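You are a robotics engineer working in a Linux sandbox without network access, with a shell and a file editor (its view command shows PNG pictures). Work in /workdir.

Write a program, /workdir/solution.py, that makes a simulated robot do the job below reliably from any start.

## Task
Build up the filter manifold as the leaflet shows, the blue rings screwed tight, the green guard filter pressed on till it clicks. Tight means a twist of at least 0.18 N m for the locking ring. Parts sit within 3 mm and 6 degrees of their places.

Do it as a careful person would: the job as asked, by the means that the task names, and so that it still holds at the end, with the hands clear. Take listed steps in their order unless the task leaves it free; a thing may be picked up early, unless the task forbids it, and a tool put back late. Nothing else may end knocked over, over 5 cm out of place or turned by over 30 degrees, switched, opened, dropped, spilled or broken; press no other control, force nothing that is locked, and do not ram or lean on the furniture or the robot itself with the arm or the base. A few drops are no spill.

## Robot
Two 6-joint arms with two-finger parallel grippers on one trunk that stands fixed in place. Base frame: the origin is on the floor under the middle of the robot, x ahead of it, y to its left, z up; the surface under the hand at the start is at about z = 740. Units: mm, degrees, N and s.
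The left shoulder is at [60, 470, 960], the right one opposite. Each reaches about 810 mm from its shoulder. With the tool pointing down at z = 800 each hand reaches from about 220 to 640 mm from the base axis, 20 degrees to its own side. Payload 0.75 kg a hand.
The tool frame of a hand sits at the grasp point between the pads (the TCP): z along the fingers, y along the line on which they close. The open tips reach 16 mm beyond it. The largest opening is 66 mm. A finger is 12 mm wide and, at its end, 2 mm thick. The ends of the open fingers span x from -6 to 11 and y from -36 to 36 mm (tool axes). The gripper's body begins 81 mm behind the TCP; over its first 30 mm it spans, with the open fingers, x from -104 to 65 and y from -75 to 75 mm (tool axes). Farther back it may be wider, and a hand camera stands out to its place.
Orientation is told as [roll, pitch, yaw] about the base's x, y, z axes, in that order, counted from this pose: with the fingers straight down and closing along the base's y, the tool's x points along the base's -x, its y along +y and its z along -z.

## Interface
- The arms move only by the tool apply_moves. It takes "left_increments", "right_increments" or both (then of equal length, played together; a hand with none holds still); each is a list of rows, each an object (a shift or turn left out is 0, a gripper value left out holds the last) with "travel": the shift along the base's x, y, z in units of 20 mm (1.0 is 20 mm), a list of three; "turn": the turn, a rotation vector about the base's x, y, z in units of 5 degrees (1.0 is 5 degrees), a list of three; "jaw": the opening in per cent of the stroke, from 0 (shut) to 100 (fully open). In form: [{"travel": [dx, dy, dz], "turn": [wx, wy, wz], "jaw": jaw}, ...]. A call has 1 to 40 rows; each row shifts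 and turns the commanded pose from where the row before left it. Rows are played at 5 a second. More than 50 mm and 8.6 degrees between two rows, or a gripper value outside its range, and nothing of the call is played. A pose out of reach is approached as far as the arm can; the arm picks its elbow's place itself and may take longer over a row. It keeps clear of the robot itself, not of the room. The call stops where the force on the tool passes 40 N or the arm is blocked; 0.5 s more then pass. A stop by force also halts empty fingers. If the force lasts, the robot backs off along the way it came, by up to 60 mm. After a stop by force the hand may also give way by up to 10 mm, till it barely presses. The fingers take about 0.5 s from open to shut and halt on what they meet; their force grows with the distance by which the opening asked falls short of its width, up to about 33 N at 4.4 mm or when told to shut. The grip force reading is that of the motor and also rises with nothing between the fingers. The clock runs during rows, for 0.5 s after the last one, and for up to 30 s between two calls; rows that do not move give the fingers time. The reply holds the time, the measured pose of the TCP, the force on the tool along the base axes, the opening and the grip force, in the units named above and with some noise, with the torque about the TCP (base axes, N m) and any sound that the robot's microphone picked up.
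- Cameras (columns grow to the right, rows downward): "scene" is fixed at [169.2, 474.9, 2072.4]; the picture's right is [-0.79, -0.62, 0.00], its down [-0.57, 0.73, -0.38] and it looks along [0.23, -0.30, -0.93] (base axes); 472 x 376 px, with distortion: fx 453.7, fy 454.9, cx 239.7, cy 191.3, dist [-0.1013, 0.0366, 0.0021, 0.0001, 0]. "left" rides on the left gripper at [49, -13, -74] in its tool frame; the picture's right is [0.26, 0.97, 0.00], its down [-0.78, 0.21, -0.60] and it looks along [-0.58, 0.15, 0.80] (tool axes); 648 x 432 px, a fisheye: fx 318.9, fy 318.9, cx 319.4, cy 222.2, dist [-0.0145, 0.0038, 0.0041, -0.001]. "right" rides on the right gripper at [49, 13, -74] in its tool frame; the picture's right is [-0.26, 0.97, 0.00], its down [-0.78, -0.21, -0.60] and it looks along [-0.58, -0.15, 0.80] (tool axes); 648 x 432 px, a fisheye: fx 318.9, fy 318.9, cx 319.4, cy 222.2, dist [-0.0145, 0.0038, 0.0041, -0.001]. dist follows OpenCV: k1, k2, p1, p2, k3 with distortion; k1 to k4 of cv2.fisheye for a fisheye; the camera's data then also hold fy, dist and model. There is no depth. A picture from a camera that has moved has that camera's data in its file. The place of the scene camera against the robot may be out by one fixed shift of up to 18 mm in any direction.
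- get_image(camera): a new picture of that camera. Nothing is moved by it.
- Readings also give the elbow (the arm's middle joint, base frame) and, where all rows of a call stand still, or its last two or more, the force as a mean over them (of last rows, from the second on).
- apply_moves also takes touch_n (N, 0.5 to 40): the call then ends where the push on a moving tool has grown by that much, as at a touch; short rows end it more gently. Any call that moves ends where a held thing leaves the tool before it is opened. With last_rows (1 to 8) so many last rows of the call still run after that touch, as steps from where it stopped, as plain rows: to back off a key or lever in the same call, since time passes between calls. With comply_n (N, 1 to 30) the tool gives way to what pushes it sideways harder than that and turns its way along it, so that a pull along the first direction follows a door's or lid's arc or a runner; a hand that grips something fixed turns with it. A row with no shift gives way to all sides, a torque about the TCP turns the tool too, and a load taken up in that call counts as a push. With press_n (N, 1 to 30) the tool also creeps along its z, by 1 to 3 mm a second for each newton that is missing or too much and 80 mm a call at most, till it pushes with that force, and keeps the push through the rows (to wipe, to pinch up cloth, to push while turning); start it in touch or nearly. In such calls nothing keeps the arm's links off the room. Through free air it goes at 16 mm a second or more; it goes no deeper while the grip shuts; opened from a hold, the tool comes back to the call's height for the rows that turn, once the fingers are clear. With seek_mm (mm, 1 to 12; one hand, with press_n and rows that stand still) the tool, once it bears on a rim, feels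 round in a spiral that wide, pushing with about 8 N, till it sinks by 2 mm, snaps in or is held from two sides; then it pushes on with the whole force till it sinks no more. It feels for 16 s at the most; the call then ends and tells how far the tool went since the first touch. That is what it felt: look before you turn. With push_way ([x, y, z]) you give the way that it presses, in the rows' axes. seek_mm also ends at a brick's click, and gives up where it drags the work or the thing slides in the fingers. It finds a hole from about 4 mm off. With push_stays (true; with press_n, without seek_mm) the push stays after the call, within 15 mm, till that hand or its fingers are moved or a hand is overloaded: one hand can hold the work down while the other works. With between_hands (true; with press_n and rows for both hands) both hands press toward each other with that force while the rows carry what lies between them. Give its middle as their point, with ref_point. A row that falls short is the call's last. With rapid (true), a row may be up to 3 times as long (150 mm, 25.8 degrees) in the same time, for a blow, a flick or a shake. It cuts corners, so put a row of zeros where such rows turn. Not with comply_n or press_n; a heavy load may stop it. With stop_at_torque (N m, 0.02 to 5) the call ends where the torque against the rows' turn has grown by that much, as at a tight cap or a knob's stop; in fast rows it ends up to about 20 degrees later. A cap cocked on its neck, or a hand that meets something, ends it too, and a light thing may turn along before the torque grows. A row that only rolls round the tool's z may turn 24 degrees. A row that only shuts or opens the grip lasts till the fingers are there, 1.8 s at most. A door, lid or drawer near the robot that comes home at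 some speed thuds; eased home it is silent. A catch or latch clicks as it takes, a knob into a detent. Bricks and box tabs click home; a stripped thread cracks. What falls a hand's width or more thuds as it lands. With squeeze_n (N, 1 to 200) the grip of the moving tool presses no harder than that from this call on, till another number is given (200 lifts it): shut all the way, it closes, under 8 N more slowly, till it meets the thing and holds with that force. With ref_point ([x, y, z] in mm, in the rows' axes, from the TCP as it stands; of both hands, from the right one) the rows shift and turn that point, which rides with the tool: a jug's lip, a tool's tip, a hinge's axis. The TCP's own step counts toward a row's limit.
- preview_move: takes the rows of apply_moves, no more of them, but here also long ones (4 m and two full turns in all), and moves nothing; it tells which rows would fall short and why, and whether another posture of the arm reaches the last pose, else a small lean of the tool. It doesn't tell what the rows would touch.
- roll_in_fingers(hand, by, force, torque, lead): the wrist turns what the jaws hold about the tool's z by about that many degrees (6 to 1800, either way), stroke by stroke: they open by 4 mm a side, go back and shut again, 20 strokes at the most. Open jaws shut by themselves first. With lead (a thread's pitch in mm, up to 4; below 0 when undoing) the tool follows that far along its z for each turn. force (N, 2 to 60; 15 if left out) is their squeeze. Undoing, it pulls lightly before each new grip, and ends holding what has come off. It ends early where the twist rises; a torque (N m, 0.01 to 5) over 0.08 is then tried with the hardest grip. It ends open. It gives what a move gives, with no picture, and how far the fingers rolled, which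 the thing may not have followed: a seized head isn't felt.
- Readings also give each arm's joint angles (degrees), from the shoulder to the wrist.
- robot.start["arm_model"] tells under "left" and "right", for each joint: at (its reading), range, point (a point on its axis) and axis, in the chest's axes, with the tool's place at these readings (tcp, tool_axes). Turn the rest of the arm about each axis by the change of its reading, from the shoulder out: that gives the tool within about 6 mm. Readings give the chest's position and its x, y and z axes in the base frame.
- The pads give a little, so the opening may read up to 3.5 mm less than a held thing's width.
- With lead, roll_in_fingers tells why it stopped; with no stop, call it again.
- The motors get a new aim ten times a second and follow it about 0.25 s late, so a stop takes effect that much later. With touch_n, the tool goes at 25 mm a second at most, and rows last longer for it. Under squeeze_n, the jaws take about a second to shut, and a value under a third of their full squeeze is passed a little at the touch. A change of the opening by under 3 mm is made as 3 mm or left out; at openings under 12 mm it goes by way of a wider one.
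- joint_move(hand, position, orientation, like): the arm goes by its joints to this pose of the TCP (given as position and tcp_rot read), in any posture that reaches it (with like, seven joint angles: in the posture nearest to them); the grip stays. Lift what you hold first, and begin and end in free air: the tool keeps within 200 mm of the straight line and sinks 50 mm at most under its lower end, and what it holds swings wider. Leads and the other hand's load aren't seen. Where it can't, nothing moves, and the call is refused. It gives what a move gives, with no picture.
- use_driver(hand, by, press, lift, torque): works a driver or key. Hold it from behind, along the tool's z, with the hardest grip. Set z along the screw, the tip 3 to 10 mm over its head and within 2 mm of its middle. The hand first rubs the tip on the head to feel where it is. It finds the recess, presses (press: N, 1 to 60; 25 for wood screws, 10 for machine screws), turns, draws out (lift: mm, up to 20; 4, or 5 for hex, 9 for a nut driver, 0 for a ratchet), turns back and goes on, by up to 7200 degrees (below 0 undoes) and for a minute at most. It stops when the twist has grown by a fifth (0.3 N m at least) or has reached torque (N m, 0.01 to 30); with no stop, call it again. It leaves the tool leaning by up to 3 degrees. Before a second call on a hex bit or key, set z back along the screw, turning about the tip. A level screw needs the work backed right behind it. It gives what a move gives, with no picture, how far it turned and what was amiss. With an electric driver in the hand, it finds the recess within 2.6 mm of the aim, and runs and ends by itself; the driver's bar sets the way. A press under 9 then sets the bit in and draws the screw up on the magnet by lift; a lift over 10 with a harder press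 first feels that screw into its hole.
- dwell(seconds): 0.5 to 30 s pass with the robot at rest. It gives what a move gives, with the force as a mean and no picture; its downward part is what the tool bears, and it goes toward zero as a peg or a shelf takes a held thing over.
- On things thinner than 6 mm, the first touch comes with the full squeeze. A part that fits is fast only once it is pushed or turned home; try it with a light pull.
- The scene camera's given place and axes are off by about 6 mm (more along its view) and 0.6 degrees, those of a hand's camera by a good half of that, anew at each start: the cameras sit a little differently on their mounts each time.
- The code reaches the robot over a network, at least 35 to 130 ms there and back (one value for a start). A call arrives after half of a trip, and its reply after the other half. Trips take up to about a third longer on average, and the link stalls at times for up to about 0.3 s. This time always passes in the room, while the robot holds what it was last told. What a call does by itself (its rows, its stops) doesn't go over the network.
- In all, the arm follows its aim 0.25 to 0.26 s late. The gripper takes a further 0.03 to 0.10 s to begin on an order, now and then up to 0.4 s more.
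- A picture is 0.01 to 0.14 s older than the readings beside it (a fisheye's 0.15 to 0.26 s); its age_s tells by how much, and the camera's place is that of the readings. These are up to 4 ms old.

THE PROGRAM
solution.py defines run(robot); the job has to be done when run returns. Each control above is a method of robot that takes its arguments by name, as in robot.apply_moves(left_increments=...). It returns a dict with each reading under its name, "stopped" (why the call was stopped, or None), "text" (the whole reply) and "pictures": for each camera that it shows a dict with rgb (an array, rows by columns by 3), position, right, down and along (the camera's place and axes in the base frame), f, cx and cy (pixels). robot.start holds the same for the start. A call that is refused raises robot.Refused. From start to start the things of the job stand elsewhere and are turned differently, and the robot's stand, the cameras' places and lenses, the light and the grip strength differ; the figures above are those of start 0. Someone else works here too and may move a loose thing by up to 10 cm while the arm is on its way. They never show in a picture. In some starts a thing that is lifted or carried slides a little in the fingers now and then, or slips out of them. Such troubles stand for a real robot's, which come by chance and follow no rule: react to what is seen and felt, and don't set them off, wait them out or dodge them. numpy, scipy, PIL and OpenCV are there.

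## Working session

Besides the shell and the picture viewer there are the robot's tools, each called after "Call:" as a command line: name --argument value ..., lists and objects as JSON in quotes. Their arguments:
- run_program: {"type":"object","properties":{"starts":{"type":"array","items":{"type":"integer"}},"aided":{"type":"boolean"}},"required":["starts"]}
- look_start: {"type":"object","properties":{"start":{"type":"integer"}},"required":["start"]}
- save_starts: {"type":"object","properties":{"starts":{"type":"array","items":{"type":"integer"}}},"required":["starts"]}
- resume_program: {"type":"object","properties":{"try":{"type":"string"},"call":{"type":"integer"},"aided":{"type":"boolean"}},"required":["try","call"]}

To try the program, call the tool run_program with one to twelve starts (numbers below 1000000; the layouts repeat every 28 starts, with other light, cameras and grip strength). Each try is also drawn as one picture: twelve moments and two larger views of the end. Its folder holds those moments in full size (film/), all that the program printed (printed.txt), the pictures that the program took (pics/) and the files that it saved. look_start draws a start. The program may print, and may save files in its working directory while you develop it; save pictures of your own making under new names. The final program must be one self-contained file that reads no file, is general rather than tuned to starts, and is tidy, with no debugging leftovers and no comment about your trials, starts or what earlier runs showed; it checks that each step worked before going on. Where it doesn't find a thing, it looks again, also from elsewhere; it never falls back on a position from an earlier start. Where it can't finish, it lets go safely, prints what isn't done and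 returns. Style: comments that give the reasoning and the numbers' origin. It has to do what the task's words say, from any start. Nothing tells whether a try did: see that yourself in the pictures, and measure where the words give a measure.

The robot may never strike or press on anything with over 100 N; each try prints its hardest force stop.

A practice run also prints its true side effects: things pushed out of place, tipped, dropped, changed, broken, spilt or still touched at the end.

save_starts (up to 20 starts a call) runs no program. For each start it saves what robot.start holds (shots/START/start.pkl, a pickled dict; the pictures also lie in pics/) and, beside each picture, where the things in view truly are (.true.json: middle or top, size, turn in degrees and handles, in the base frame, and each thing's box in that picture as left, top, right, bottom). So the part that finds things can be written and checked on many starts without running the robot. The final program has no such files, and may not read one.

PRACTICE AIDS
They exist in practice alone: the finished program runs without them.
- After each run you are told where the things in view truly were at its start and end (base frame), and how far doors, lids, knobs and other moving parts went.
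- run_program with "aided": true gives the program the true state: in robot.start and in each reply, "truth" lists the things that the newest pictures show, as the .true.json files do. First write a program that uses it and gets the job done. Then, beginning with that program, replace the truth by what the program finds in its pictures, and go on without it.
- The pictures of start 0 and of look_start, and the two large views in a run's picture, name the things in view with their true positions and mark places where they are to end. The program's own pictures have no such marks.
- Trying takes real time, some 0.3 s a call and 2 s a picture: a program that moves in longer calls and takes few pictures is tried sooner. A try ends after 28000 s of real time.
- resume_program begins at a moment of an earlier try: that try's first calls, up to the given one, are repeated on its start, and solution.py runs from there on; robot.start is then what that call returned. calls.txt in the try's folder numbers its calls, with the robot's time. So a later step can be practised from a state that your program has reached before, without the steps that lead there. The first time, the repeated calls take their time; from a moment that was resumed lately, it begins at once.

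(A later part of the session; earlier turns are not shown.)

```bash
cd /workdir; cat dev/src/40_calib.py dev/src/50_plan.py
```

```text
# ----------------------------------------------------------------------------- calibration

def place_camera(arm, views):
    """Find where the camera truly sits, from the open fingers' outline in its pictures."""
    grey = np.median([view.smooth.max(2) for view in views], 0)  # the room fades, the fingers stay
    rows, columns = grey.shape
    dark = grey < (np.percentile(grey[rows // 2:], 25) + np.median(grey[:rows // 4, 150:-150])) / 2
    solid = np.zeros(grey.shape, np.uint8)
    cv2.drawContours(solid, cv2.findContours(np.vstack([dark, np.ones((1, columns))]).astype(np.uint8),
                                             cv2.RETR_TREE, cv2.CHAIN_APPROX_NONE)[0], -1, 1, 1)
    solid |= dark
    light = cv2.connectedComponents(1 - solid)[1]
    outside = (light == light[rows // 6, columns // 2]).astype(np.uint8)
    gap = (cv2.distanceTransform(outside, cv2.DIST_L2, 5) - 0.5) * outside - (
        cv2.distanceTransform(1 - outside, cv2.DIST_L2, 5) - 0.5) * (1 - outside)
    (z0, a0, b0, in0, out0), (z1, a1, b1, in1, out1) = FINGER[:2]
    tip, half = np.array([a0, in0, z0]), views[0].width / 2
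    edge = np.vstack([np.linspace(tip, (a1, in1, z1), 40)[2:29], np.linspace(tip, (b0, in0, z0), 9)[2:7],
                      np.linspace((b0, out0, z0), (b1, out1, z1), 40)[1:22]]) + (0, half, 0)
    edge, view, error = np.vstack([edge, edge * (1, -1, 1)]), views[0], arm.error.copy()
    lens = slice(LENS_SHIFT.start, LENS_TURN.stop)

    def misfit(mount):
        error[lens] = mount * ERROR_SPREAD[lens]
        view.eye, view.axes = arm.camera(view.q, error)
        p, R = view.tool
        return np.r_[map_coordinates(gap, view.project(p + edge @ R.T).T[::-1], order=1, mode="nearest"),
                     0.7 * mount]

    mount = np.zeros(6)
    for scale in (20, 4, 1):
        mount = least_squares(misfit, mount, lambda m: np.stack(
            [(misfit(m + d) - misfit(m - d)) / 0.1 for d in np.eye(6) * 0.05], 1),
            loss="cauchy", f_scale=scale).x
    arm.error[lens] = mount * ERROR_SPREAD[lens]
    arm.expected = arm.error.copy()
    for view in views:
        view.place()


def adjust(views, sightings, scale, level=0.3):
    """One step of fitting the arms' errors and the things' places to the sightings.

    A sighting is (view, owner, points, px per mm, offsets, trust), the points being those of a
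    thing or on another view's sight lines; offsets well beyond `scale` px count little. The things
    stand on the bench within `level` mm, which ties the frame to the bench."""
    arms = list(dict.fromkeys(view.arm for view in views))
    things = list(dict.fromkeys(s[1] for s in sightings if isinstance(s[1], Thing)))
    count = len(ERROR_SPREAD)
    sizes = [count] * len(arms) + [6] * len(views) + [3] * len(things)
    index = dict(zip(arms + views + things, np.split(np.arange(sum(sizes)), np.cumsum(sizes))))
    H, g = np.zeros((sum(sizes),) * 2), np.zeros(sum(sizes))

    def expect(owner, departure, spread):
        H[index[owner], index[owner]] += 1 / spread ** 2
        g[index[owner]] -= departure / spread ** 2

    sway = {}
    for arm in arms:
        spread = ERROR_SPREAD.copy()
        spread[LENS_SHIFT] = 0.4  # known from the fingers
        expect(arm, arm.error - arm.expected, spread)
        mine = [view for view in views if view.arm is arm]
        q = np.array([view.q for view in mine])
        eye, axes = arm.camera(q)
        changed = [arm.camera(q, arm.error + d) for d in np.eye(count) * 1e-4]
        sway.update(zip(mine, np.stack([np.c_[e - eye, spin_between(axes, a)] for e, a in changed], -1) / 1e-4))
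    for view in views:
        expect(view, view.slack, np.r_[[0.25] * 3, [0.06 * DEG] * 3])
    for thing in things:
        off = thing.foot[2] - TABLE
        expect(thing, off * UP, np.array([100, 100, level + off ** 2 / (10 * level)]))
    for view, owner, X, slope, offset, trust in sightings:
        A = np.zeros((len(X), len(g)))
        for mover, sign in ((view, -1), (owner, 1)):
            if isinstance(mover, View):
                A[:, index[mover]] = sign * np.c_[slope, np.cross(X - mover.eye, slope)]
                A[:, index[mover.arm]] += A[:, index[mover]] @ sway[mover]
            else:
                A[:, index[mover]] = slope
        w = trust / (1 + (offset / scale) ** 2) ** 2 * min(1, 20 / len(X)) / max(0.4, scale / 3) ** 2
        H += A.T @ (A * w[:, None])
        g += A.T @ (w * offset)
    step = np.linalg.solve(H, g)
    for arm in arms:
        arm.error += step[index[arm]]
    for view in views:
        view.slack += step[index[view]]
        view.place()
    for thing in things:
        thing.foot += step[index[thing]]


def group(items, places, radius):
    """Gather the items whose places lie together; the fullest groups come first."""
    places, left, groups = np.array(places), np.arange(len(items)), []
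    while len(left):
        near = np.linalg.norm(places[left, None] - places[left], axis=2) < radius
        best = near[near.sum(1).argmax()]
        groups.append([items[i] for i in left[best]])
        left = left[~best]
    return groups


def common_spots(views):
    """Pixels of the same spots (print, screws, corners) in two views, for all pairs of views."""
    sift, found, pairs = cv2.SIFT_create(700, contrastThreshold=0.025), [], []
    for view in views:
        points, marks = sift.detectAndCompute(cv2.cvtColor(view.rgb, cv2.COLOR_RGB2GRAY),
                                              cv2.erode(view.free, np.ones((7, 7))))
        if len(points) > 10:
            # This detector reports its points a quarter of a pixel too far right and down.
            found.append((view, np.array([point.pt for point in points]) - 0.25, unit(np.sqrt(marks))))
    for (first, pixels1, marks1), (second, pixels2, marks2) in itertools.combinations(found, 2):
        unlike = 1 - marks1 @ marks2.T
        best, (least, runner_up) = unlike.argmin(1), np.partition(unlike, 1, axis=1)[:, :2].T
        good = (least < 0.65 * runner_up) & (unlike.argmin(0)[best] == np.arange(len(best)))
        if good.sum() >= 4:
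            pairs.append((first, second, pixels1[good], pixels2[best[good]]))
    return pairs


def crossings(pairs):
    """Where the sight lines of common spots pass each other, as sightings."""
    sightings = []
    for first, second, pixels1, pixels2 in pairs:
        a, b, base = first.rays(pixels1), second.rays(pixels2), second.eye - first.eye
        normal = np.cross(a, b)
        square = (normal ** 2).sum(1) + 1e-9
        far1, far2 = (np.cross(base, b) * normal).sum(1) / square, (np.cross(base, a) * normal).sum(1) / square
        good = (np.minimum(far1, far2) > 80) & (np.maximum(far1, far2) < 700) & (square > 0.15 ** 2)
        if good.any():
            slope = (unit(normal) * first.focal[0] / np.hypot(far1, far2)[:, None])[good]
            sightings.append((first, second, (first.eye + a * far1[:, None])[good], slope, -slope @ base,
                              np.ones(good.sum())))
    return sightings


def calibrate_roughly(arms, views, pairs):
    """Bring the views into line by the coloured parts, which are told apart without calibration."""
    blobs = [(view, kind, pixel) for view in views for kind in COLOURS
             for pixel, place, size, whole in view.blobs(kind)
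             if whole and 0.75 < size < 1.6 and np.linalg.norm(place - view.eye) < 520]
    # Each arm first agrees with itself, its errors being alike from view to view; then both.
    rounds = [([arm], radius) for arm in arms for radius in (30, 22, 14)]
    for chosen, radius in rounds + [(arms, radius) for radius in (42, 25, 12, 8, 6)]:
        marks = []
        for kind in COLOURS:
            items = [(view, pixel, view.on_level(pixel, TABLE + SHAPES[kind].middle))
                     for view, name, pixel in blobs if name == kind and view.arm in chosen]
            for members in group(items, [item[2] for item in items], radius):
                thing = Thing(kind, np.mean([item[2] for item in members], 0) - UP * SHAPES[kind].middle)
                marks += [(view, thing, pixel) for view, pixel, _ in members if len(members) > 1]
        for scale in (radius, radius / 2, radius / 3):
            adjust([view for view in views if view.arm in chosen],
                   [(view, thing, np.array([thing.middle] * 2), view.slopes(thing.middle[None])[0],
                     pixel - view.project(thing.middle), np.ones(2)) for view, thing, pixel in marks]
                   + crossings([pair for pair in pairs if pair[0].arm in chosen and pair[1].arm in chosen]),
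                   scale, level=2.0)


def calibrate_finely(views, pairs, marks, others):
    """Fit the arms' errors to the edges of things that stand upright on the bench."""
    for reach in (4, 3, 2, 2):
        sightings = []
        for view, thing in itertools.product(views, marks):
            matched = np.linalg.norm(thing.middle - view.eye) < 520 and view.match(thing, others, reach)
            if matched:
                sightings.append((view, thing, *matched))
        adjust(views, sightings + crossings(pairs), 0.45 * reach)
# ----------------------------------------------------------------------------- planning

PINCH = np.array([3.0, 0, 11])  # the middle between the pads, 5 mm behind the tips (tool frame)
SLANTS = np.arange(-172.5, 181, 7.5) * DEG
TURNS = np.arange(0, 360, 15) * DEG
HOVER = 65.0  # from this far back the hand camera shows a part whole, clear of the fingers

# Where each part is taken: the height of the pinch on its outline, its width there, the
# squeeze (N), and the most that the fingers may slant against its axis when it is fitted.
Grip = collections.namedtuple("Grip", "height width squeeze slant")
GRIPS = {"guard": Grip(24.5, 43.6, 200, 38 * DEG), "bung": Grip(24, 42, 200, 38 * DEG),
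         "head": Grip(52, 49.8, 200, 46 * DEG), "frit": Grip(6.5, 35.8, 200, 38 * DEG),
         "funnel": Grip(45, 42.6, 200, 46 * DEG), "ring": Grip(10, 58.2, 200, 46 * DEG),
         "lid": Grip(19, 13.4, 200, 46 * DEG)}

# The gripper's body as seen by the other hand (tool frame): rails, the two cameras, the wrist.
BODY = [((-32, 32), (-75, 75), (-115, -81)), ((-107, -30), (-26, 26), (-140, -85)),
        ((30, 68), (-32, 32), (-110, -70)), ((-38, 38), (-42, 42), (-230, -115))]
ROBOT = [box((-230, 182), (-600, 600), (760, 835)), box((-40, 135), (395, 545), (835, 990)),
         box((-40, 135), (-545, -395), (835, 990))]


def opening(kind):
    return min(66.0, GRIPS[kind].width + 18)


@functools.lru_cache(None)
def hand_points(width):
    """Points on the hand, and the extra room (mm) that each asks for: more far from the tips."""
    points = []
    for z in (16.1, 10, 3, -5, -14, -24, -34, -44, -52, -66):
        x0, x1, y0, y1 = (np.interp(-z, -FINGER[[0, 1, 3, 4], 0], FINGER[[0, 1, 3, 4], k]) for k in range(1, 5))
        across = np.linspace(x0, x1, int((x1 - x0) / 11) + 2)
        points += [box(across, side * (width / 2 + np.array([y0, y1])), [z]) for side in (-1, 1)]
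    for solid in BODY:
        grid = box(*(np.linspace(low, high, int((high - low) / 24) + 2) for low, high in solid))
        points.append(grid[np.isclose(grid[..., None], solid).any((1, 2))])
    points = np.vstack(points)
    return points, np.interp(-points[:, 2], (0, 70), (0, 7))


def room(X, spare, obstacles, most=30.0):
    """The least gap between each set of points (..., n, 3) and the bench or the obstacles."""
    flat = X.reshape(-1, 3)
    gaps, low, high = flat[:, 2] - TABLE + 4, flat.min(0), flat.max(0)  # the bench is well known
    for obstacle in obstacles:
        skin = obstacle.skin
        near_low, near_high = skin.min(0) - most - 8, skin.max(0) + most + 8
        if (near_low < high).all() and (near_high > low).all():
            near = np.flatnonzero(flat[:, 2] < near_high[2])
            for k in (0, 1):
                near = near[(flat[near, k] > near_low[k]) & (flat[near, k] < near_high[k])]
            gaps[near] = np.minimum(gaps[near], obstacle.gap(flat[near]))
    return np.minimum((gaps.reshape(X.shape[:-1]) - spare).min(-1), most)


def hand_room(p, R, width, obstacles, load=None):
    """The gap round the hand in these poses, with the points of a load (tool frame)."""
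    points, spare = hand_points(round(width))
    if load is not None:
        points, spare = np.vstack([points, load]), np.r_[spare, np.zeros(len(load))]
    return room(p[..., None, :] + points @ np.swapaxes(R, -1, -2), spare, obstacles)


def strain(q):
    """How awkward a posture is: near the joints' ends, or far from those of the calibration."""
    margin = np.minimum(q - LOWEST, HIGHEST - q) / DEG
    return ((np.maximum(0, 1 - margin / 14) ** 2).sum(-1) * 2
            + (q[..., 3] / (70 * DEG)) ** 2 + (q[..., 5] / (120 * DEG)) ** 2)


def pose_costs(arm, p, R, width, obstacles, rise=45.0):
    """What it costs to work in these tool poses; infinite where the hand can't get in and out.

    The open hand comes and goes along its fingers, the laden one from `rise` mm above."""
    back = R[..., 2]
    ways = np.stack([p, p - HOVER * back, p + UP * rise, p - 0.4 * HOVER * back, p + UP * rise / 2])
    costs = strain(arm.joints(ways[:3], np.stack([R] * 3))).max(0)
    good = np.isfinite(costs) & (back[..., 2] < -np.cos(63 * DEG))
    costs[~good] = np.inf
    if good.any():
        gap = hand_room(ways[:, good], R[good], width, obstacles, None).min(0)
        costs[good] += np.where(gap > 0.5, 24 / (np.abs(gap) + 1) ** 1.3, np.inf) + 4 * (1 + back[good][:, 2]) ** 2
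    return costs


def grasp_poses(thing, slant=SLANTS[:, None], turn=TURNS):
    """Tool poses that pinch the thing across its axis, slanted against it and turned about it."""
    R = frame_of(thing.axis) @ about(2, turn) @ about(1, -slant) @ DOWN
    return thing.foot + thing.axis * GRIPS[thing.kind].height - R @ PINCH, R


def grasp_costs(arm, thing, obstacles, rise=45.0):
    """Costs by slant and turn."""
    return pose_costs(arm, *grasp_poses(thing), opening(thing.kind), obstacles, rise)


def route(arm, goal, width, obstacles, load=None):
    """Joint waypoints to the goal: straight if that is clear, else with the shoulder raised between."""
    best, most = None, -np.inf
    ends = np.array([arm.q, goal])
    at_ends = hand_room(*arm.tool(ends), width, obstacles, load)
    for first, second in sorted(itertools.product((0, 7, 14, 24, 36), repeat=2), key=sum):
        way = np.array([ends[0], *(ends - np.outer((first, second), np.eye(6)[1]) * DEG), ends[1]])
        q = np.vstack([np.linspace(a, b, int(np.abs(b - a).max() / (2.5 * DEG)) + 2)
                       for a, b in zip(way, way[1:])])
        p, R = arm.tool(q)
        # The arm cuts corners and trails by up to 20 mm; near the ends there may be less room.
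        wanted = np.minimum(22, (at_ends - 1 + 0.15 * np.linalg.norm(p[:, None] - p[[0, -1]], axis=2)).min(1))
        margin = (hand_room(p, R, width, obstacles, load) - wanted).min()
        if margin > most:
            best, most = [b for a, b in zip(way, way[1:]) if np.abs(b - a).max() > 1e-6], margin
        if margin >= 0:
            break
    if most < -12:
        raise Trouble("no clear way for the %s arm" % arm.side)
    return best or [goal]


def vantage(arm, point, distance, obstacles, shunned=(), load=None):
    """(cost, joints) of the best pose to see the point from, unlike the shunned eyes."""
    R = about(2, TURNS) @ about(1, -np.arange(-15, 50, 10)[:, None] * DEG) @ DOWN
    way = R @ unit(np.array([0, 0, 80.0]) - arm.lens)  # just below the fingertips in the picture
    eye = point - way * distance
    p = eye - R @ arm.lens
    q = arm.joints(p, R)
    costs = np.nan_to_num(strain(q) + 0.4 * np.abs(q - arm.q).sum(-1), nan=np.inf)
    for other in shunned:
        costs += 6 * np.maximum(0, 1 - angle(way, unit(point - other)) / (40 * DEG))
    good = np.isfinite(costs)
    if good.any():
        sight = point - way[good][:, None] * np.arange(45, distance, 8)[:, None]
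        costs[good] += (np.where(hand_room(p[good], R[good], 66, obstacles, load) > 18, 0, np.inf)
                        + 0.3 * np.maximum(0, 18 - room(sight, 0, obstacles)))
    best = np.unravel_index(costs.argmin(), costs.shape)
    return costs[best], q[best]
```

```bash
cd /workdir; cat dev/src/60_bench.py dev/src/70_hand.py dev/d_run.py dev/d_state.py dev/build.py dev/lib.py
```

```text
# ----------------------------------------------------------------------------- the bench

STEPS = ("guard", "bung", "head", "frit", "funnel", "ring", "lid")  # the leaflet's order
COUNTS = {kind: 1 if kind == "guard" else 3 for kind in STEPS}

# Poses of the left hand (the right one mirrors them) for the first look round: x, y, z, and
# heading, tilt and roll in degrees. They cover the arm's side, high enough for an arm that is
# not yet calibrated, and differ enough to tell the errors of its joints apart.
SURVEY = [(280, 430, 980, 0, -8, 0), (440, 440, 980, 0, 0, 0), (590, 410, 980, -10, 12, 0),
          (560, 140, 970, -20, 22, 0), (430, 130, 970, -25, 0, 0), (280, 130, 980, -15, -8, 0),
          (430, 290, 940, -95, 15, 0), (470, 130, 920, -42, 42, 0), (470, 150, 950, -40, 22, -70),
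          (400, 260, 940, 45, 15, 0)]
REST = (250, 500, 1040, 0, 0, 0)  # out of the other arm's way and sight


def posture(arm, x, y, z, heading, tilt, roll):
    R = about(2, arm.sign * heading * DEG) @ about(1, -tilt * DEG) @ DOWN @ about(2, arm.sign * roll * DEG)
    return arm.joints(np.array([x, arm.sign * y, z], float), R)


class Bench:
    """What is known of the work place, and the looking that keeps it up to date."""

    def __init__(self, robot):
        self.robot = robot
        self.arms = [Arm(robot, "left"), Arm(robot, "right")]
        self.solids, self.walls = [], [Block(corners) for corners in ROBOT]
        self.stacks, self.loose = [], []  # each stack: its cup or nipple, then what sits on it
        self.origin, self.frame = None, None
        self.working = None  # the arm that is away from its rest

    def things(self, *but):
        """Everything on the bench that can hide something."""
        return [thing for thing in self.solids + self.loose + sum(self.stacks, []) if thing not in but]

    def obstacles(self, *but):
        return self.things(*but) + self.walls

    def missing(self):
        known = collections.Counter(thing.kind for thing in self.loose + sum(self.stacks, []))
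        return {kind: count - known[kind] for kind, count in COUNTS.items() if known[kind] < count}

    def cells(self):
        grid = box(np.arange(BENCH_X[0] + 30, 370, CELL), np.arange(BENCH_Y[0] + 30, BENCH_Y[1], CELL), [20])
        return self.origin + grid @ self.frame.T

    def look(self, arm):
        return View(arm, self.robot.get_image(camera=arm.side)["pictures"][arm.side])

    def travel(self, arm, goal, jaw=None):
        """Take the arm to these joints round everything known, the other arm resting meanwhile."""
        if self.working not in (arm, None):
            self.rest()
        self.working = arm
        load = None if arm.load is None else arm.load.skin
        way = route(arm, goal, max(arm.width, jaw or 0), self.obstacles(), load)
        if arm.follow([(q, 40) for q in way], jaw):
            raise Trouble("the %s arm was stopped: %s" % (arm.side, arm.reply["stopped"]))

    def rest(self):
        if self.working is not None:
            self.travel(self.working, posture(self.working, *REST), jaw=66)
            self.working = None

    def view_from(self, point, distance, shunned=(), arms=None):
        """A picture of the point by the arm that gets it best, from another side than those shunned."""
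        offers = [(*vantage(arm, point, distance, self.obstacles(), [view.eye for view in shunned]), arm)
                  for arm in arms or self.arms]
        cost, q, arm = min(offers, key=lambda offer: offer[0] + 2 * (offer[2] is not self.working))
        if not np.isfinite(cost):
            raise Trouble("no pose shows that place")
        self.travel(arm, q, jaw=66)
        return self.look(arm)

    def survey(self):
        """Look round with both hands; calibrate the arms; find the fixtures and the parts."""
        views, (left, right) = [], self.arms
        right.follow([(posture(right, *REST), 45)])
        for arm in self.arms:
            for pose in SURVEY:
                arm.follow([(posture(arm, *pose), 45)])
                views.append(self.look(arm))
            place_camera(arm, views[-len(SURVEY):])
            if arm is left:
                arm.follow([(posture(arm, *REST), 45)])
        self.working = right
        self.understand(views)
        for arm, y in ((right, -130), (right, -20), (left, 20), (left, 130)):
            views.append(self.view_from(self.origin + self.frame @ (0, y, 60), 190, views[20:][-1:], [arm]))
        self.calibrate(views, common_spots(views))
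        self.search(views, self.cells())
        return views

    def understand(self, views):
        pairs = common_spots(views)
        calibrate_roughly(self.arms, views, pairs)
        seats = find_manifold(views, box(np.arange(300, 650, CELL), np.arange(-270, 400, CELL), [TABLE + 50]))
        if seats is None:
            raise Trouble("the manifold was not found")
        self.stacks = [[seat] for seat in seats]
        for seat in seats:
            refit(seat, views, seats, spread=(3, 3, 1), tilt=0.001)
        self.lay_out(views, pairs)
        self.search(views, self.cells(), thorough=False)
        self.calibrate(views, pairs)

    def lay_out(self, views, pairs):
        cups = np.array([stack[0].foot for stack in self.stacks[:3]])
        along = unit((cups[2] - cups[0]) * (1, 1, 0))
        self.origin, self.frame = np.r_[cups.mean(0)[:2], TABLE], np.array([np.cross(along, UP), along, UP]).T
        solids, walls = fixtures(self.origin, self.frame)
        self.solids = solids + [find_leaflet(views, pairs)]
        self.walls = walls + [Block(corners) for corners in ROBOT]

    def calibrate(self, views, pairs):
        marks = [stack[0] for stack in self.stacks] + [
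            thing for thing in self.loose
            if thing.kind != "head" and thing.axis[2] > 0.999 and abs(thing.foot[2] - TABLE) < 2]
        for mark in marks:
            mark.axis = UP
        calibrate_finely(views, pairs, marks, self.things())
        self.lay_out(views, pairs)
        for thing in self.loose:
            if thing not in marks:
                refit(thing, views, self.things(), spread=(3, 3, 3), tilt=0.1)

    def search(self, views, cells, thorough=True):
        """Look in these pictures and squares for the parts whose place isn't known.

        The likely poses are tried first: standing, then any rest, then leaning on something."""
        for stage in range(3 if thorough else 1):
            for coloured in (True, False):
                kinds = [kind for kind in self.missing() if (kind in COLOURS) == coloured]
                busy = busy_cells(cells, views, self.things()) if kinds and not coloured else []
                found = []
                for kind in kinds:
                    shape = SHAPES[kind]
                    poses = shape.poses([[0], shape.rests[1:], np.radians([25, 120, 150])][stage])
                    places = busy if not coloured else [
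                        place for place in blob_places(kind, views)
                        if np.linalg.norm(cells - place, axis=1).min() < CELL
                        and all(thing.gap(place) > 5 for thing in self.loose if thing.kind == kind)]
                    found += candidates(kind, poses, places, views, 8)
                    if kind == "frit" and stage == 0:
                        posts = self.origin + box([FRIT_STAND], np.arange(-90, 91, CELL), [POST]) @ self.frame.T
                        found += candidates(kind, [(UP, POST + shape.middle)], posts, views, 4)
                self.accept(found, views, tilt=0.1 if stage else 0.02)

    def accept(self, found, views, tilt):
        for thing in found:
            refit(thing, views, self.things(), spread=(10, 10, 3), tilt=tilt)
        for thing in sorted(found, key=lambda thing: -thing.score):
            if (thing.score > SURE and thing.kind in self.missing()
                    and not any(clash(thing, other) for other in self.things())):
                self.loose.append(thing)
# ----------------------------------------------------------------------------- handling

def carried(arm):
    """The part in the fingers, in the room's frame."""
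    p, R = arm.tool()
    return Thing(arm.load.kind, p + R @ arm.load.foot, R @ arm.load.axis)


def hold(arm, thing):
    p, R = arm.tool()
    arm.load = Thing(thing.kind, (thing.foot - p) @ R, thing.axis @ R)


def glide(arm, p, R, step=6.0, jaw=None, **options):
    """Go straight to this tool pose, `step` mm a row."""
    p0, R0 = arm.tool()
    shares = np.linspace(0, 1, int(np.linalg.norm(p - p0) / 30) + 2)[1:, None]
    way = arm.joints(p0 + shares * (p - p0), spin(shares * spin_between(R0, R)) @ R0, slack=6 * DEG)
    return arm.follow([(q, step) for q in way], jaw, **options)


def trailing(arm, point):
    """How far the command has to be below a point of the tool before that sinks."""
    p, R = arm.tool()
    way = arm.joints(p - UP, R, slack=1) - arm.joints(p + UP, R, slack=1)
    p1, R1 = arm.tool(arm.q + np.clip(way / (0.05 * DEG), -1, 1) * friction(arm.q))
    return (p + R @ point - p1 - R1 @ point)[2]


def steer(arm, point, goal, within, dip=2.0):
    """Sink onto the goal in small steps, putting the sideways error right on the way.

    The joints stick and slip, so each step lands 0.6 mm off; the last few millimetres are
    only taken once a step happened to land well. Gives whether that came about."""
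    for _ in range(24):
        off = goal - arm.at(point)
        say(arm, off, point)
        lined_up = np.linalg.norm(off[:2]) < within
        slack = np.clip(trailing(arm, point) + arm.ahead(point)[2] - 2, 0, 3)
        if off[2] > dip:
            rise = UP * (off[2] + 5 + trailing(arm, point) - arm.ahead(point)[2]) / 2
            arm.nudge(rise, rise, 0 * UP, *[-UP * trailing(arm, point)] * 2)
        elif off[2] > -1.2 and lined_up:
            return True
        else:
            side = arm.sideways()
            across = sum(0.7 * (off @ way) * way * (abs(off @ way) > within / 2) for way in (side, np.cross(side, UP)))
            down = np.clip(-0.7 * off[2], 1, 4) + slack if lined_up or off[2] < -3 else 0
            arm.nudge(across - UP * down)
    return False


def load_on(arm, point):
    """About the force (N) with which the tool bears down: it yields a millimetre to the newton."""
    return -arm.ahead(point)[2] - trailing(arm, point)


def sink(arm, point, goal, force=4.0):
    """Go down till the point is at the goal's height or is held up; gives how far it stays above."""
    for _ in range(40):
        off = goal - arm.at(point)
        say(arm, off, point)
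        if off[2] > -0.5 or load_on(arm, point) > force:
            break
        arm.nudge(off * (0.3, 0.3, 0) - UP * np.clip(-0.5 * off[2], 2, 4))
    return arm.at(point)[2] - goal[2]


def press(arm, point, goal, R, force):
    """Push straight down at the goal: each joint is told to go as much further as it will yield."""
    q = arm.joints(goal - R @ point, R, slack=1)
    p1, R1 = arm.tool(q + np.eye(6) * 1e-4)
    torques = -force * (p1 + R1 @ point - goal)[:, 2] / 1e-4 / 1000
    return arm.aim(q + torques / STIFFNESS + np.clip(torques / 1.0, -1, 1) * friction(q), 4)


def grip(arm, jaw, squeeze=200):
    arm.call([{"jaw": float(np.clip(jaw / 0.66, 0, 100))}], squeeze_n=squeeze)
np.set_printoptions(precision=1,suppress=True,linewidth=200)
class Proxy:
    def __init__(s,robot,n=0): s.r=robot; s.n=n; s.start=robot.start; s.Refused=robot.Refused; s.t=0
    def __getattr__(s,k):
        f=getattr(s.r,k)
        def g(**kw):
            rep=f(**kw); s.n+=1; s.t=rep.get('time',s.t); return rep
        return g
def checkpoint(B,name):
    B.arms[0].read(B.robot.dwell(seconds=0.5)); pickle.dump((B.robot.n,dump(B)),open(f'ck_{name}.pkl','wb')); print('CHECK',name,B.robot.n,'t',B.robot.t,'cpu %.0f'%time.process_time())
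def begin(robot):
    if STATE:
        n,D=pickle.loads(zlib.decompress(base64.b64decode(STATE))); return restore(Bench(Proxy(robot,n)),D)
    return Bench(Proxy(robot))
def draw(v,things=(),others=(),s=2):
    im=cv2.resize(v.rgb[...,::-1],None,fx=s,fy=s,interpolation=cv2.INTER_CUBIC)
    for t in things:
        m=v.match(t,list(things)+list(others),2)
        if m:
            for u in v.project(m[0]): cv2.circle(im,tuple(np.round(((u+.5)*s-.5)*16).astype(int)),12,(0,255,255) if t.kind not in('lid','frit','funnel') else (255,0,255),-1,shift=4)
    return im[::-1,::-1].copy()
def shot(B,v,things,name):
    cv2.imwrite(f'v{B.robot.n:04d}_{name}.jpg',draw(v,things,B.things()))
    pickle.dump(dict(side=v.arm.side,rgb=cv2.imencode('.png',v.rgb)[1],d={k:x for k,x in v.__dict__.items() if k not in('arm','rgb','free','smooth','grain')},things=[(t.kind,t.foot,t.axis) for t in things]),open(f'v{B.robot.n:04d}_{name}.pkl','wb'))
def tell(arm,tag=''):
    r=arm.reply; s=arm.side; txt=r['text']; i=txt.find('time:')
    print('  ',tag,'p',arm.tool()[0],'F',np.array(r[s+'_contact_force']),'T',r[s+'_ft_torque'],'w',arm.width,r[s+'_gripper_force'],r['stopped'],{k:v for k,v in r.items() if not k.startswith(('left','right','chest','text','time','pictures','stopped','truth'))},txt[:i].replace('\n',' ')[:400])
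def rel(arm,d):
    s=arm.sideways(); return np.array([d@np.cross(s,UP),d@s,d[2]])
def say(arm,off,point): print('(%.1f %.1f %.1f|%.0f)'%(*rel(arm,-off),load_on(arm,point)),end='')
import pickle,time,base64,zlib
def dump(B):
    T=lambda t:(t.kind,t.foot,t.axis,{k:v for k,v in t.__dict__.items() if k not in('shape',)})
    return dict(arms=[{k:(T(v) if isinstance(v,Thing) else v) for k,v in a.__dict__.items() if k not in('robot','reply')} for a in B.arms],solids=[b.corners for b in B.solids],walls=[b.corners for b in B.walls],
        stacks=[[T(t) for t in s] for s in B.stacks],loose=[T(t) for t in B.loose],origin=B.origin,frame=B.frame,working=None if B.working is None else B.arms.index(B.working))
def restore(B,D):
    def T(e):
        t=Thing(*e[:3]); t.__dict__.update(e[3]); return t
    for a,d in zip(B.arms,D['arms']):
        a.__dict__.update(d)
        if a.load is not None: a.load=T(a.load)
    B.solids=[Block(c) for c in D['solids']]; B.walls=[Block(c) for c in D['walls']]; B.stacks=[[T(t) for t in s] for s in D['stacks']]; B.loose=[T(t) for t in D['loose']]
    B.origin,B.frame=D['origin'],D['frame']; B.working=None if D['working'] is None else B.arms[D['working']]
    return B
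"""build.py main.py [checkpoint.pkl] | build.py final"""
import sys,glob,base64,zlib,pickle
D='/workdir/dev/'
parts=[open(f).read() for f in sorted(glob.glob(D+'src/[0-9]*.py'))]
if sys.argv[1]!='final':
    state=''
    if len(sys.argv)>2:
        raw=open(sys.argv[2],'rb').read(); state=base64.b64encode(zlib.compress(raw)).decode(); print('call',pickle.loads(raw)[0])
    parts+=[f'STATE={state!r}',open(D+'d_state.py').read(),open(D+'d_run.py').read(),open(D+sys.argv[1]).read()]
open('/workdir/solution.py','w').write('\n\n'.join(p.rstrip('\n')+'\n' for p in parts))
import glob,pickle,time,sys,json,os
sys.path.insert(0,'/workdir/dev')
for f in sorted(glob.glob('/workdir/dev/src/[0-9]*.py')): exec(compile(open(f).read(),f,'exec'))
np.set_printoptions(precision=2,suppress=True,linewidth=200)
class Rb: pass
def load(path):
    st,L=pickle.load(open(path,'rb')); rb=Rb(); rb.start=st; arms={s:Arm(rb,s) for s in ('left','right')}; views=[]
    for s,rep,p in L: arms[s].read(rep); views.append(View(arms[s],p))
    return list(arms.values()),views
def truth(k):
    T={}
    for f in glob.glob(f'/workdir/shots/{k%28}/pics/*.true.json'):
        for e in json.load(open(f))['things']: T[tuple(e['centre'])]=e
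    return [(e['name'].split()[-1].replace('disc','frit'),np.array(e['centre']),e.get('tilt')) for e in T.values()]
def draw(v,things=(),s=1,blocks=(),flip=True):
    im=cv2.resize(v.rgb[...,::-1],None,fx=s,fy=s,interpolation=cv2.INTER_CUBIC)
    def dots(U,col):
        for u in U: cv2.circle(im,tuple(np.round(((u+.5)*s-.5)*16).astype(int)),10,col,-1,shift=4)
    for t in things:
        m=v.match(t,list(things)+list(blocks),2)
        if m: dots(v.project(m[0]),(0,255,255) if t.kind not in('lid','frit','funnel') else (255,0,255))
    for b in blocks:
        c=b.corners; on=np.abs(c@b.planes[:,:3].T+b.planes[:,3])<.05
        for i in range(len(c)):
            for j in range(i):
                if (on[i]&on[j]).sum()>=2:
                    X=np.linspace(c[i],c[j],int(np.linalg.norm(c[i]-c[j])/3)+2); X=X[v.shows(X)]; dots(v.project(X),(0,255,0))
    return im[::-1,::-1].copy() if flip else im
def sheet(ims,n,path='/tmp/a.png'):
    ims=list(ims); ims+=[ims[0]*0]*(-len(ims)%n); cv2.imwrite(path,np.vstack([np.hstack(ims[i:i+n]) for i in range(0,len(ims),n)]))
def loadcal(k,name='cal'):
    arms,views=load(f'/workdir/runs/011_start{k}/log.pkl'); E,S=pickle.load(open(f'/tmp/{name}{k}.pkl','rb'))[:2]
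    for a,(e,x) in zip(arms,E): a.error,a.expected=e,x
    for v,s in zip(views,S): v.slack=s; v.place()
    return arms,views
exec(open('/workdir/dev/d_state.py').read())
def bench(k,run='033'):
    d=f'/workdir/runs/{run}_start{k}/'; arms,views=load(d+'log.pkl'); E,S=pickle.load(open(d+'cal.pkl','rb'))
    B=restore(Bench(arms[0].robot),pickle.load(open(d+'ck_survey.pkl','rb'))[1]); m=dict(zip(arms,B.arms))
    for v,s in zip(views,S): v.arm=m[v.arm]; v.slack=s; v.place()
    return B,views
LOGS=[32,33,36,37,39,40,43,44,46,47,49,50]
```

```bash
cd /workdir; cat dev/x_common.py dev/t_x.py dev/t_survey.py dev/vs.py /tmp/o.py
```

```text
def choose(B,thing,seat,arm,rise=45.):
    a=grasp_costs(arm,thing,B.obstacles(thing)); goal=Thing(thing.kind,seat)
    b=grasp_costs(arm,goal,B.obstacles(thing),rise); b[np.abs(SLANTS)>GRIPS[thing.kind].slant]=np.inf
    i=(a.min(1)+b.min(1)+(SLANTS/(30*DEG))**2).argmin(); print(thing.kind,thing.foot,arm.side,'slant',SLANTS[i]/DEG,'turn',TURNS[a[i].argmin()]/DEG,TURNS[b[i].argmin()]/DEG,a[i].min(),b[i].min())
    return SLANTS[i],TURNS[a[i].argmin()],TURNS[b[i].argmin()]
def rel(arm,d):
    s=arm.sideways(); return np.array([d@np.cross(s,UP),d@s,d[2]])
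def pick(B,arm,thing,slant,turn):
    p,R=grasp_poses(thing,slant,turn)
    B.travel(arm,arm.joints(p-HOVER*R[:,2],R),jaw=opening(thing.kind))
    v=B.look(arm); f0=thing.foot.copy(); fit(thing,[v],B.things(),spread=(4,4,.5),tilt=.01,reaches=(6,4,2,2)); print('  hover fit',thing.foot-f0,'%.2f'%thing.score); shot(B,v,[thing],thing.kind+'_hover')
    p,R=grasp_poses(thing,slant,turn); goal=p+R@PINCH
    glide(arm,p+UP*9,R,step=10,rest=False); print('  pick',end=''); steer(arm,PINCH,goal+UP*.5,1.5)
    grip(arm,0,GRIPS[thing.kind].squeeze); print(' shut',rel(arm,arm.at(PINCH)-goal),arm.width)
    hold(arm,thing); arm.load.foot[1]-= (arm.load.foot+arm.load.axis*GRIPS[thing.kind].height)[1]; B.loose.remove(thing)
    p,R=arm.tool(); glide(arm,p+UP*45,R,step=10); inspect(B,arm)
def inspect(B,arm,name='held'):
    v=B.look(arm); t=carried(arm); old=arm.load
    fit(t,[v],(),spread=(3,.5,3),tilt=(.02,.15,.02),frame=arm.tool()[1],reaches=(8,5,3,2,2)); hold(arm,t)
    print('  in hand',name,': foot',arm.load.foot,'d',arm.load.foot-old.foot,'axis d',(arm.load.axis-old.axis)/DEG,'%.2f'%t.score,'w',arm.width); shot(B,v,[t],t.kind+'_'+name); return v
def over(arm,foot,turn=None):
    t=carried(arm); p,R=arm.tool(); R=spin(np.cross(t.axis,UP))@R
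    return foot-R@arm.load.foot,R
def bring(B,arm,stack,seat,turn,depth):
    y=grasp_poses(Thing('ring',seat),0.,turn)[1][:,1]; turn=np.arctan2(y[1],y[0])-np.pi/2
    a=arm.load.axis; yy=unit(np.array([0,1.,0])-a*a[1]); Rl=np.array([np.cross(yy,a),yy,a]); R=about(2,turn)@Rl
    p=seat-R@arm.load.foot
    B.travel(arm,arm.joints(p+UP*(depth+28),R)); v=inspect(B,arm,'over')
    top=stack[-1]; f0=top.foot.copy(); c=Thing(top.kind,top.foot,top.axis); fit(c,[v],B.things(top)+[carried(arm)],spread=(1.5,1.5,.3),tilt=.001,reaches=(4,3,2)); print('  target d',c.foot-f0,'%.2f'%c.score)
    shot(B,v,[carried(arm),c],'target'); seat=seat+(c.foot-f0)*(1,1,0)
    p,R=over(arm,seat+UP*(depth+12)); glide(arm,p,R,step=5,rest=False)
    return seat
def enter(arm,seat,depth,clear=3.,tol=.6,spiral=True):
    f=arm.load.foot; rim=seat+UP*depth
    print('  steer',end=''); steer(arm,f,rim+UP*2,tol,dip=1.5); print('\n  sink',end='')
    if sink(arm,f,rim-UP*clear)<.5: print(' in'); return True
    print('\n   spiral',end=''); c=np.zeros(3); off=(rim-arm.at(f))*(1,1,0)
    for k in range(24*spiral):
        a=k*np.pi/2.6; n=off+(1.5+.25*k)*np.array([np.cos(a),np.sin(a),0]); arm.nudge(n-c); c=n; say(arm,rim-arm.at(f),f)
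        if (arm.at(f)-rim)[2]<-clear: arm.nudge(off-c); print(' in'); return True
    print(' blocked'); return False
def release(B,arm,stack,seat):
    arm.aim(arm.q,8)
    t=carried(arm); print('  relaxed foot-seat',t.foot-seat,'axis',t.axis/DEG); grip(arm,opening(t.kind)); arm.load=None; print('  opened',arm.tool()[0])
    p,R=arm.tool(); glide(arm,p-R[:,2]*HOVER,R,step=10); v=B.look(arm); t.axis=UP
    fit(t,[v],B.things(),spread=(1,1,6),tilt=.05,reaches=(6,4,2,2)); print('  placed foot-seat',t.foot-seat,'axis',t.axis/DEG,'%.2f'%t.score); stack.append(t); shot(B,v,stack,t.kind+'_placed')
def nearest(B,kind,xy): return min([t for t in B.loose if t.kind==kind],key=lambda t:np.linalg.norm(t.foot[:2]-xy))
def push(arm,seat,forces):
    f=arm.load.foot; R=arm.tool()[1]; xy=arm.at(f)[:2]
    for n in forces:
        here=arm.at(f); press(arm,f,np.r_[xy,max(seat[2],here[2]-10)],R,n); r=arm.reply; txt=r['text']
        print('  push',n,rel(arm,arm.at(f)-seat),'F',rel(arm,np.array(r[arm.side+'_contact_force'])),'axis',rel(arm,carried(arm).axis)[:2]/DEG,txt[:txt.find('time:')].replace('\n',' ')[:100],{k:v for k,v in r.items() if not k.startswith(('left','right','chest','text','time','pictures','stop','truth'))})
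        if r['stopped']: break
def choose(B,thing,seat,arm,rise=45.):
    a=grasp_costs(arm,thing,B.obstacles(thing)); goal=Thing(thing.kind,seat)
    b=grasp_costs(arm,goal,B.obstacles(thing),rise); b[np.abs(SLANTS)>GRIPS[thing.kind].slant]=np.inf
    i=(a.min(1)+b.min(1)+(SLANTS/(30*DEG))**2).argmin(); print(thing.kind,thing.foot,arm.side,'slant',SLANTS[i]/DEG,'turn',TURNS[a[i].argmin()]/DEG,TURNS[b[i].argmin()]/DEG,a[i].min(),b[i].min())
    return SLANTS[i],TURNS[a[i].argmin()],TURNS[b[i].argmin()]
def rel(arm,d):
    s=arm.sideways(); return np.array([d@np.cross(s,UP),d@s,d[2]])
def pick(B,arm,thing,slant,turn):
    p,R=grasp_poses(thing,slant,turn)
    B.travel(arm,arm.joints(p-HOVER*R[:,2],R),jaw=opening(thing.kind))
    v=B.look(arm); f0=thing.foot.copy(); fit(thing,[v],B.things(),spread=(4,4,.5),tilt=.01,reaches=(6,4,2,2)); print('  hover fit',thing.foot-f0,'%.2f'%thing.score); shot(B,v,[thing],thing.kind+'_hover')
    p,R=grasp_poses(thing,slant,turn); goal=p+R@PINCH
    glide(arm,p+UP*9,R,step=10,rest=False); print('  pick',end=''); steer(arm,PINCH,goal+UP*.5,1.5)
    grip(arm,0,GRIPS[thing.kind].squeeze); print(' shut',rel(arm,arm.at(PINCH)-goal),arm.width)
    hold(arm,thing); arm.load.foot[1]-= (arm.load.foot+arm.load.axis*GRIPS[thing.kind].height)[1]; B.loose.remove(thing)
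    p,R=arm.tool(); glide(arm,p+UP*45,R,step=10); inspect(B,arm)
def inspect(B,arm,name='held'):
    v=B.look(arm); t=carried(arm); old=arm.load
    fit(t,[v],(),spread=(3,.5,3),tilt=(.02,.15,.02),frame=arm.tool()[1],reaches=(8,5,3,2,2)); hold(arm,t)
    print('  in hand',name,': foot',arm.load.foot,'d',arm.load.foot-old.foot,'axis d',(arm.load.axis-old.axis)/DEG,'%.2f'%t.score,'w',arm.width); shot(B,v,[t],t.kind+'_'+name); return v
def over(arm,foot,turn=None):
    t=carried(arm); p,R=arm.tool(); R=spin(np.cross(t.axis,UP))@R
    return foot-R@arm.load.foot,R
def bring(B,arm,stack,seat,turn,depth):
    y=grasp_poses(Thing('ring',seat),0.,turn)[1][:,1]; turn=np.arctan2(y[1],y[0])-np.pi/2
    a=arm.load.axis; yy=unit(np.array([0,1.,0])-a*a[1]); Rl=np.array([np.cross(yy,a),yy,a]); R=about(2,turn)@Rl
    p=seat-R@arm.load.foot
    B.travel(arm,arm.joints(p+UP*(depth+28),R)); v=inspect(B,arm,'over')
    top=stack[-1]; f0=top.foot.copy(); c=Thing(top.kind,top.foot,top.axis); fit(c,[v],B.things(top)+[carried(arm)],spread=(1.5,1.5,.3),tilt=.001,reaches=(4,3,2)); print('  target d',c.foot-f0,'%.2f'%c.score)
    shot(B,v,[carried(arm),c],'target'); seat=seat+(c.foot-f0)*(1,1,0)
    p,R=over(arm,seat+UP*(depth+12)); glide(arm,p,R,step=5,rest=False)
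    return seat
def enter(arm,seat,depth,clear=3.,tol=.6,spiral=True):
    f=arm.load.foot; rim=seat+UP*depth
    print('  steer',end=''); steer(arm,f,rim+UP*2,tol,dip=1.5); print('\n  sink',end='')
    if sink(arm,f,rim-UP*clear)<.5: print(' in'); return True
    print('\n   spiral',end=''); c=np.zeros(3); off=(rim-arm.at(f))*(1,1,0)
    for k in range(24*spiral):
        a=k*np.pi/2.6; n=off+(1.5+.25*k)*np.array([np.cos(a),np.sin(a),0]); arm.nudge(n-c); c=n; say(arm,rim-arm.at(f),f)
        if (arm.at(f)-rim)[2]<-clear: arm.nudge(off-c); print(' in'); return True
    print(' blocked'); return False
def release(B,arm,stack,seat):
    arm.aim(arm.q,8)
    t=carried(arm); print('  relaxed foot-seat',t.foot-seat,'axis',t.axis/DEG); grip(arm,opening(t.kind)); arm.load=None; print('  opened',arm.tool()[0])
    p,R=arm.tool(); glide(arm,p-R[:,2]*HOVER,R,step=10); v=B.look(arm); t.axis=UP
    fit(t,[v],B.things(),spread=(1,1,6),tilt=.05,reaches=(6,4,2,2)); print('  placed foot-seat',t.foot-seat,'axis',t.axis/DEG,'%.2f'%t.score); stack.append(t); shot(B,v,stack,t.kind+'_placed')
def nearest(B,kind,xy): return min([t for t in B.loose if t.kind==kind],key=lambda t:np.linalg.norm(t.foot[:2]-xy))
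def push(arm,seat,forces):
    f=arm.load.foot; R=arm.tool()[1]; xy=arm.at(f)[:2]
    for n in forces:
        here=arm.at(f); press(arm,f,np.r_[xy,max(seat[2],here[2]-10)],R,n); r=arm.reply; txt=r['text']
        print('  push',n,rel(arm,arm.at(f)-seat),'F',rel(arm,np.array(r[arm.side+'_contact_force'])),'axis',rel(arm,carried(arm).axis)[:2]/DEG,txt[:txt.find('time:')].replace('\n',' ')[:100],{k:v for k,v in r.items() if not k.startswith(('left','right','chest','text','time','pictures','stop','truth'))})
        if r['stopped']: break
def turned(p,R,c,a):
    S=about(2,a); return c+S@(p-c),S@R
def truth(B,cam='left',at=(489,95)):
    r=B.robot.get_image(camera=cam); out={}
    for e in r.get('truth',[]):
        c=e['centre']
        if np.hypot(c[0]-at[0],c[1]-at[1])<15: out[e['name'].split()[-1]]=e
    print('   ',' | '.join('%s %s %s %s'%(k,np.array(e['centre']).astype(int),e['yaw'],e['tilt']) for k,e in out.items()),'REL',(out['ring']['yaw']-out['head']['yaw'])%360 if 'ring' in out and 'head' in out else None)
    return r
def wrenched(arm,q,point,F,M=np.zeros(3)):
    p,R=arm.tool(q); p1,R1=arm.tool(q+np.eye(6)*1e-4)
    tq=((p1+R1@point-p-R@point)@F/1000+spin_between(R,R1)@M)/1e-4
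    return q+tq/STIFFNESS+np.clip(tq/1.0,-1,1)*friction(q)
GRIPS['unit']=Grip(67.8,58.2,200,46*DEG)
def poses(t,h,slant,turn):
    R=frame_of(t.axis)@about(2,turn)@about(1,-slant)@DOWN
    return t.foot+t.axis*h-R@PINCH,R
def run(robot):
    B=begin(robot); L,Rt=B.arms; arm=L; st=B.stacks[1]
    arm.read(robot.start); c=np.array([489.5,92,847.1-5]); arm.lag*=0; arm.load=None
    del st[2:]; u=Thing('unit',st[1].foot-UP*2); st.append(u)
    p,R=arm.tool(); glide(arm,p+UP*20,R,step=8); v=B.look(arm); f0=u.foot.copy(); fit(u,[v],B.things(),spread=(2,2,1),tilt=.03,reaches=(6,4,2,2)); print('unit',u.foot-f0,u.axis/DEG,u.score); shot(B,v,[u],'unit')
    s=7.5*DEG; p,R=poses(u,67.8,s,330*DEG); goal=p+R@PINCH
    glide(arm,p+UP*12,R,step=8,rest=False); steer(arm,PINCH,goal+UP*.5,1.2); grip(arm,0); hold(arm,u); st.pop(); print(rel(arm,arm.at(PINCH)-goal))
    p,R=arm.tool(); glide(arm,p+UP*60,R,step=6); inspect(B,arm)
    axis=about(2,60*DEG)@about(1,42*DEG)@UP; m=Thing('unit',np.array([400,120,1100])-axis*66,axis)
    p,R=poses(m,67.8,s,285*DEG); B.travel(arm,arm.joints(p,R)); print(arm.q/DEG); inspect(B,arm,'meet'); m=carried(arm)
    p,R=poses(m,47,103*DEG,0.); Rt.follow([(Rt.joints(p-HOVER*R[:,2],R),40)],66); v=B.look(Rt); f0=m.foot.copy(); a0=m.axis.copy()
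    fit(m,[v],(),spread=(5,5,5),tilt=.03,reaches=(12,8,5,3,2,2)); print('holder sees',m.foot-f0,(m.axis-a0)/DEG,m.score); shot(B,v,[m],'holder')
    p,R=poses(m,47,103*DEG,0.); glide(Rt,p-20*R[:,2],R,step=8); print((Rt.tool()[0]-p)@R,Rt.reply['text'][:150]); v=B.look(Rt); f0=m.foot.copy()
    fit(m,[v],(),spread=(2,2,2),tilt=.02,reaches=(5,3,2,2)); print('holder sees',m.foot-f0,m.score); shot(B,v,[m],'holder2')
    p,R=poses(m,47,103*DEG,0.)
    for _ in range(3):
        glide(Rt,p,R,step=5); off=(Rt.tool()[0]-p)@R; print(off,Rt.reply['stopped'])
        if np.abs(off).max()<1.5: break
    grip(Rt,0); print(Rt.width); checkpoint(B,'met'); tr(B)
    t=carried(arm); p0,R0=arm.tool(); q0=arm.q.copy()
    for a in np.arange(0,-70,-5):
        S=spin(t.axis*a*DEG); cmd=arm.joints(t.foot+S@(p0-t.foot),S@R0,slack=.1); arm.play([cmd]*4); r=arm.reply; Rt.read(r)
        print(a,'T',np.round(np.array(r['left_ft_torque'])@t.axis,2).tolist(),np.round(np.array(r['right_ft_torque'])@t.axis,2).tolist(),'Tz',np.round(np.array(r['left_ft_torque'])@arm.tool()[1][:,2],2),'lag',np.round((cmd-arm.q)/DEG,2).tolist(),r['stopped'],r.get('heard'),end=''); tr(B)
def tr(B):
    r=B.robot.get_image(camera='right'); out={e['name'].split()[-1]:e for e in r.get('truth',[]) if e['centre'][2]>950}
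    print('   ',' | '.join('%s %s %s %s'%(k,np.array(e['centre']).astype(int),e['yaw'],e['tilt']) for k,e in out.items()))
import pickle,time
def pose(az,tilt,roll=0): return about(2,az*DEG)@about(1,-tilt*DEG)@DOWN@about(2,roll*DEG)
SURVEY=[(280,430,980,0,-8,0),(440,440,980,0,0,0),(590,410,980,-10,12,0),(560,140,970,-20,22,0),(430,130,970,-25,0,0),(280,130,980,-15,-8,0),
        (430,290,940,-95,15,0),(470,130,920,-42,42,0),(470,150,950,-40,22,-70),(400,260,940,45,15,0)]
def run(robot):
    global HOLD; HOLD=0
    arms=[Arm(robot,s) for s in ('left','right')]; LOG=[]
    def park(A): A.read(arms[0].reply if A is arms[0] else arms[1].reply); A.follow([(A.joints(np.array([250,520.*A.sign,1040]),DOWN),45)])
    park(arms[1])
    for A in arms:
        for x,y,z,az,t,r in SURVEY:
            A.follow([(A.joints(np.array([x,y*A.sign,z],float),pose(az*A.sign,t,r*A.sign)),45)])
            LOG.append((A.side,A.reply,robot.get_image(camera=A.side)['pictures'][A.side]))
        if A is arms[0]: park(A)
    pickle.dump((robot.start,LOG),open('log.pkl','wb'))
import sys,glob,cv2,numpy as np
d=sys.argv[1]; fs=[f for f in sorted(glob.glob(f'/workdir/runs/{d}*/v*.jpg')) if len(sys.argv)<3 or any(a in f for a in sys.argv[2].split(','))]
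if len(sys.argv)>3: fs=eval('fs['+sys.argv[3]+']')
ims=[]
for f in fs:
    im=cv2.imread(f)[200:864,290:1010]; im=cv2.resize(im,None,fx=.6,fy=.6,interpolation=cv2.INTER_AREA); cv2.putText(im,f.split('/')[-1][1:-4],(3,14),0,.5,(0,255,0),1); ims.append(im)
n=min(4,len(ims)); ims+=[ims[0]*0]*(-len(ims)%n); cv2.imwrite('/tmp/a.png',np.vstack([np.hstack(ims[i:i+n]) for i in range(0,len(ims),n)]))
exec(open('/workdir/dev/lib.py').read())
import sys
BL,NB=float(sys.argv[1]),float(sys.argv[2])
for k in [32,36,39,40,43,44,46,47,49,50]:
    B,views=bench(k); t0=time.process_time()
    for v in views: v.overlook(B.things())
    busy=busy_cells(B.cells(),views); out=[]
    for kind in B.missing():
        T=[c for n,c,tl in truth(k) if n==kind and min(np.linalg.norm(t.middle-c) for t in B.loose)>12]
        sh=SHAPES[kind]; poses=sh.poses(sh.rests)+[(UP,sh.middle+6)]
        got=[]; bo=best_of
        def best_of(f,n): r=bo(f,200); got.append(r); return r[:n]
        C=candidates(kind,poses,busy,views,8); best_of=bo
        for c in T:
            for g in got:
                r=[i for i,(s,t) in enumerate(g) if np.linalg.norm(t.middle-c)<11]; bad=[s for s,t in g if min(np.linalg.norm(t.middle-c) for c in T)>30]
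                out.append('#%d %.2f/%.2f'%(r[0],g[r[0]][0],bad[0]) if r else 'none')
            out.append('|')
        print(k,kind,len(busy),'%.1f s'%(time.process_time()-t0),*out,flush=True)
```

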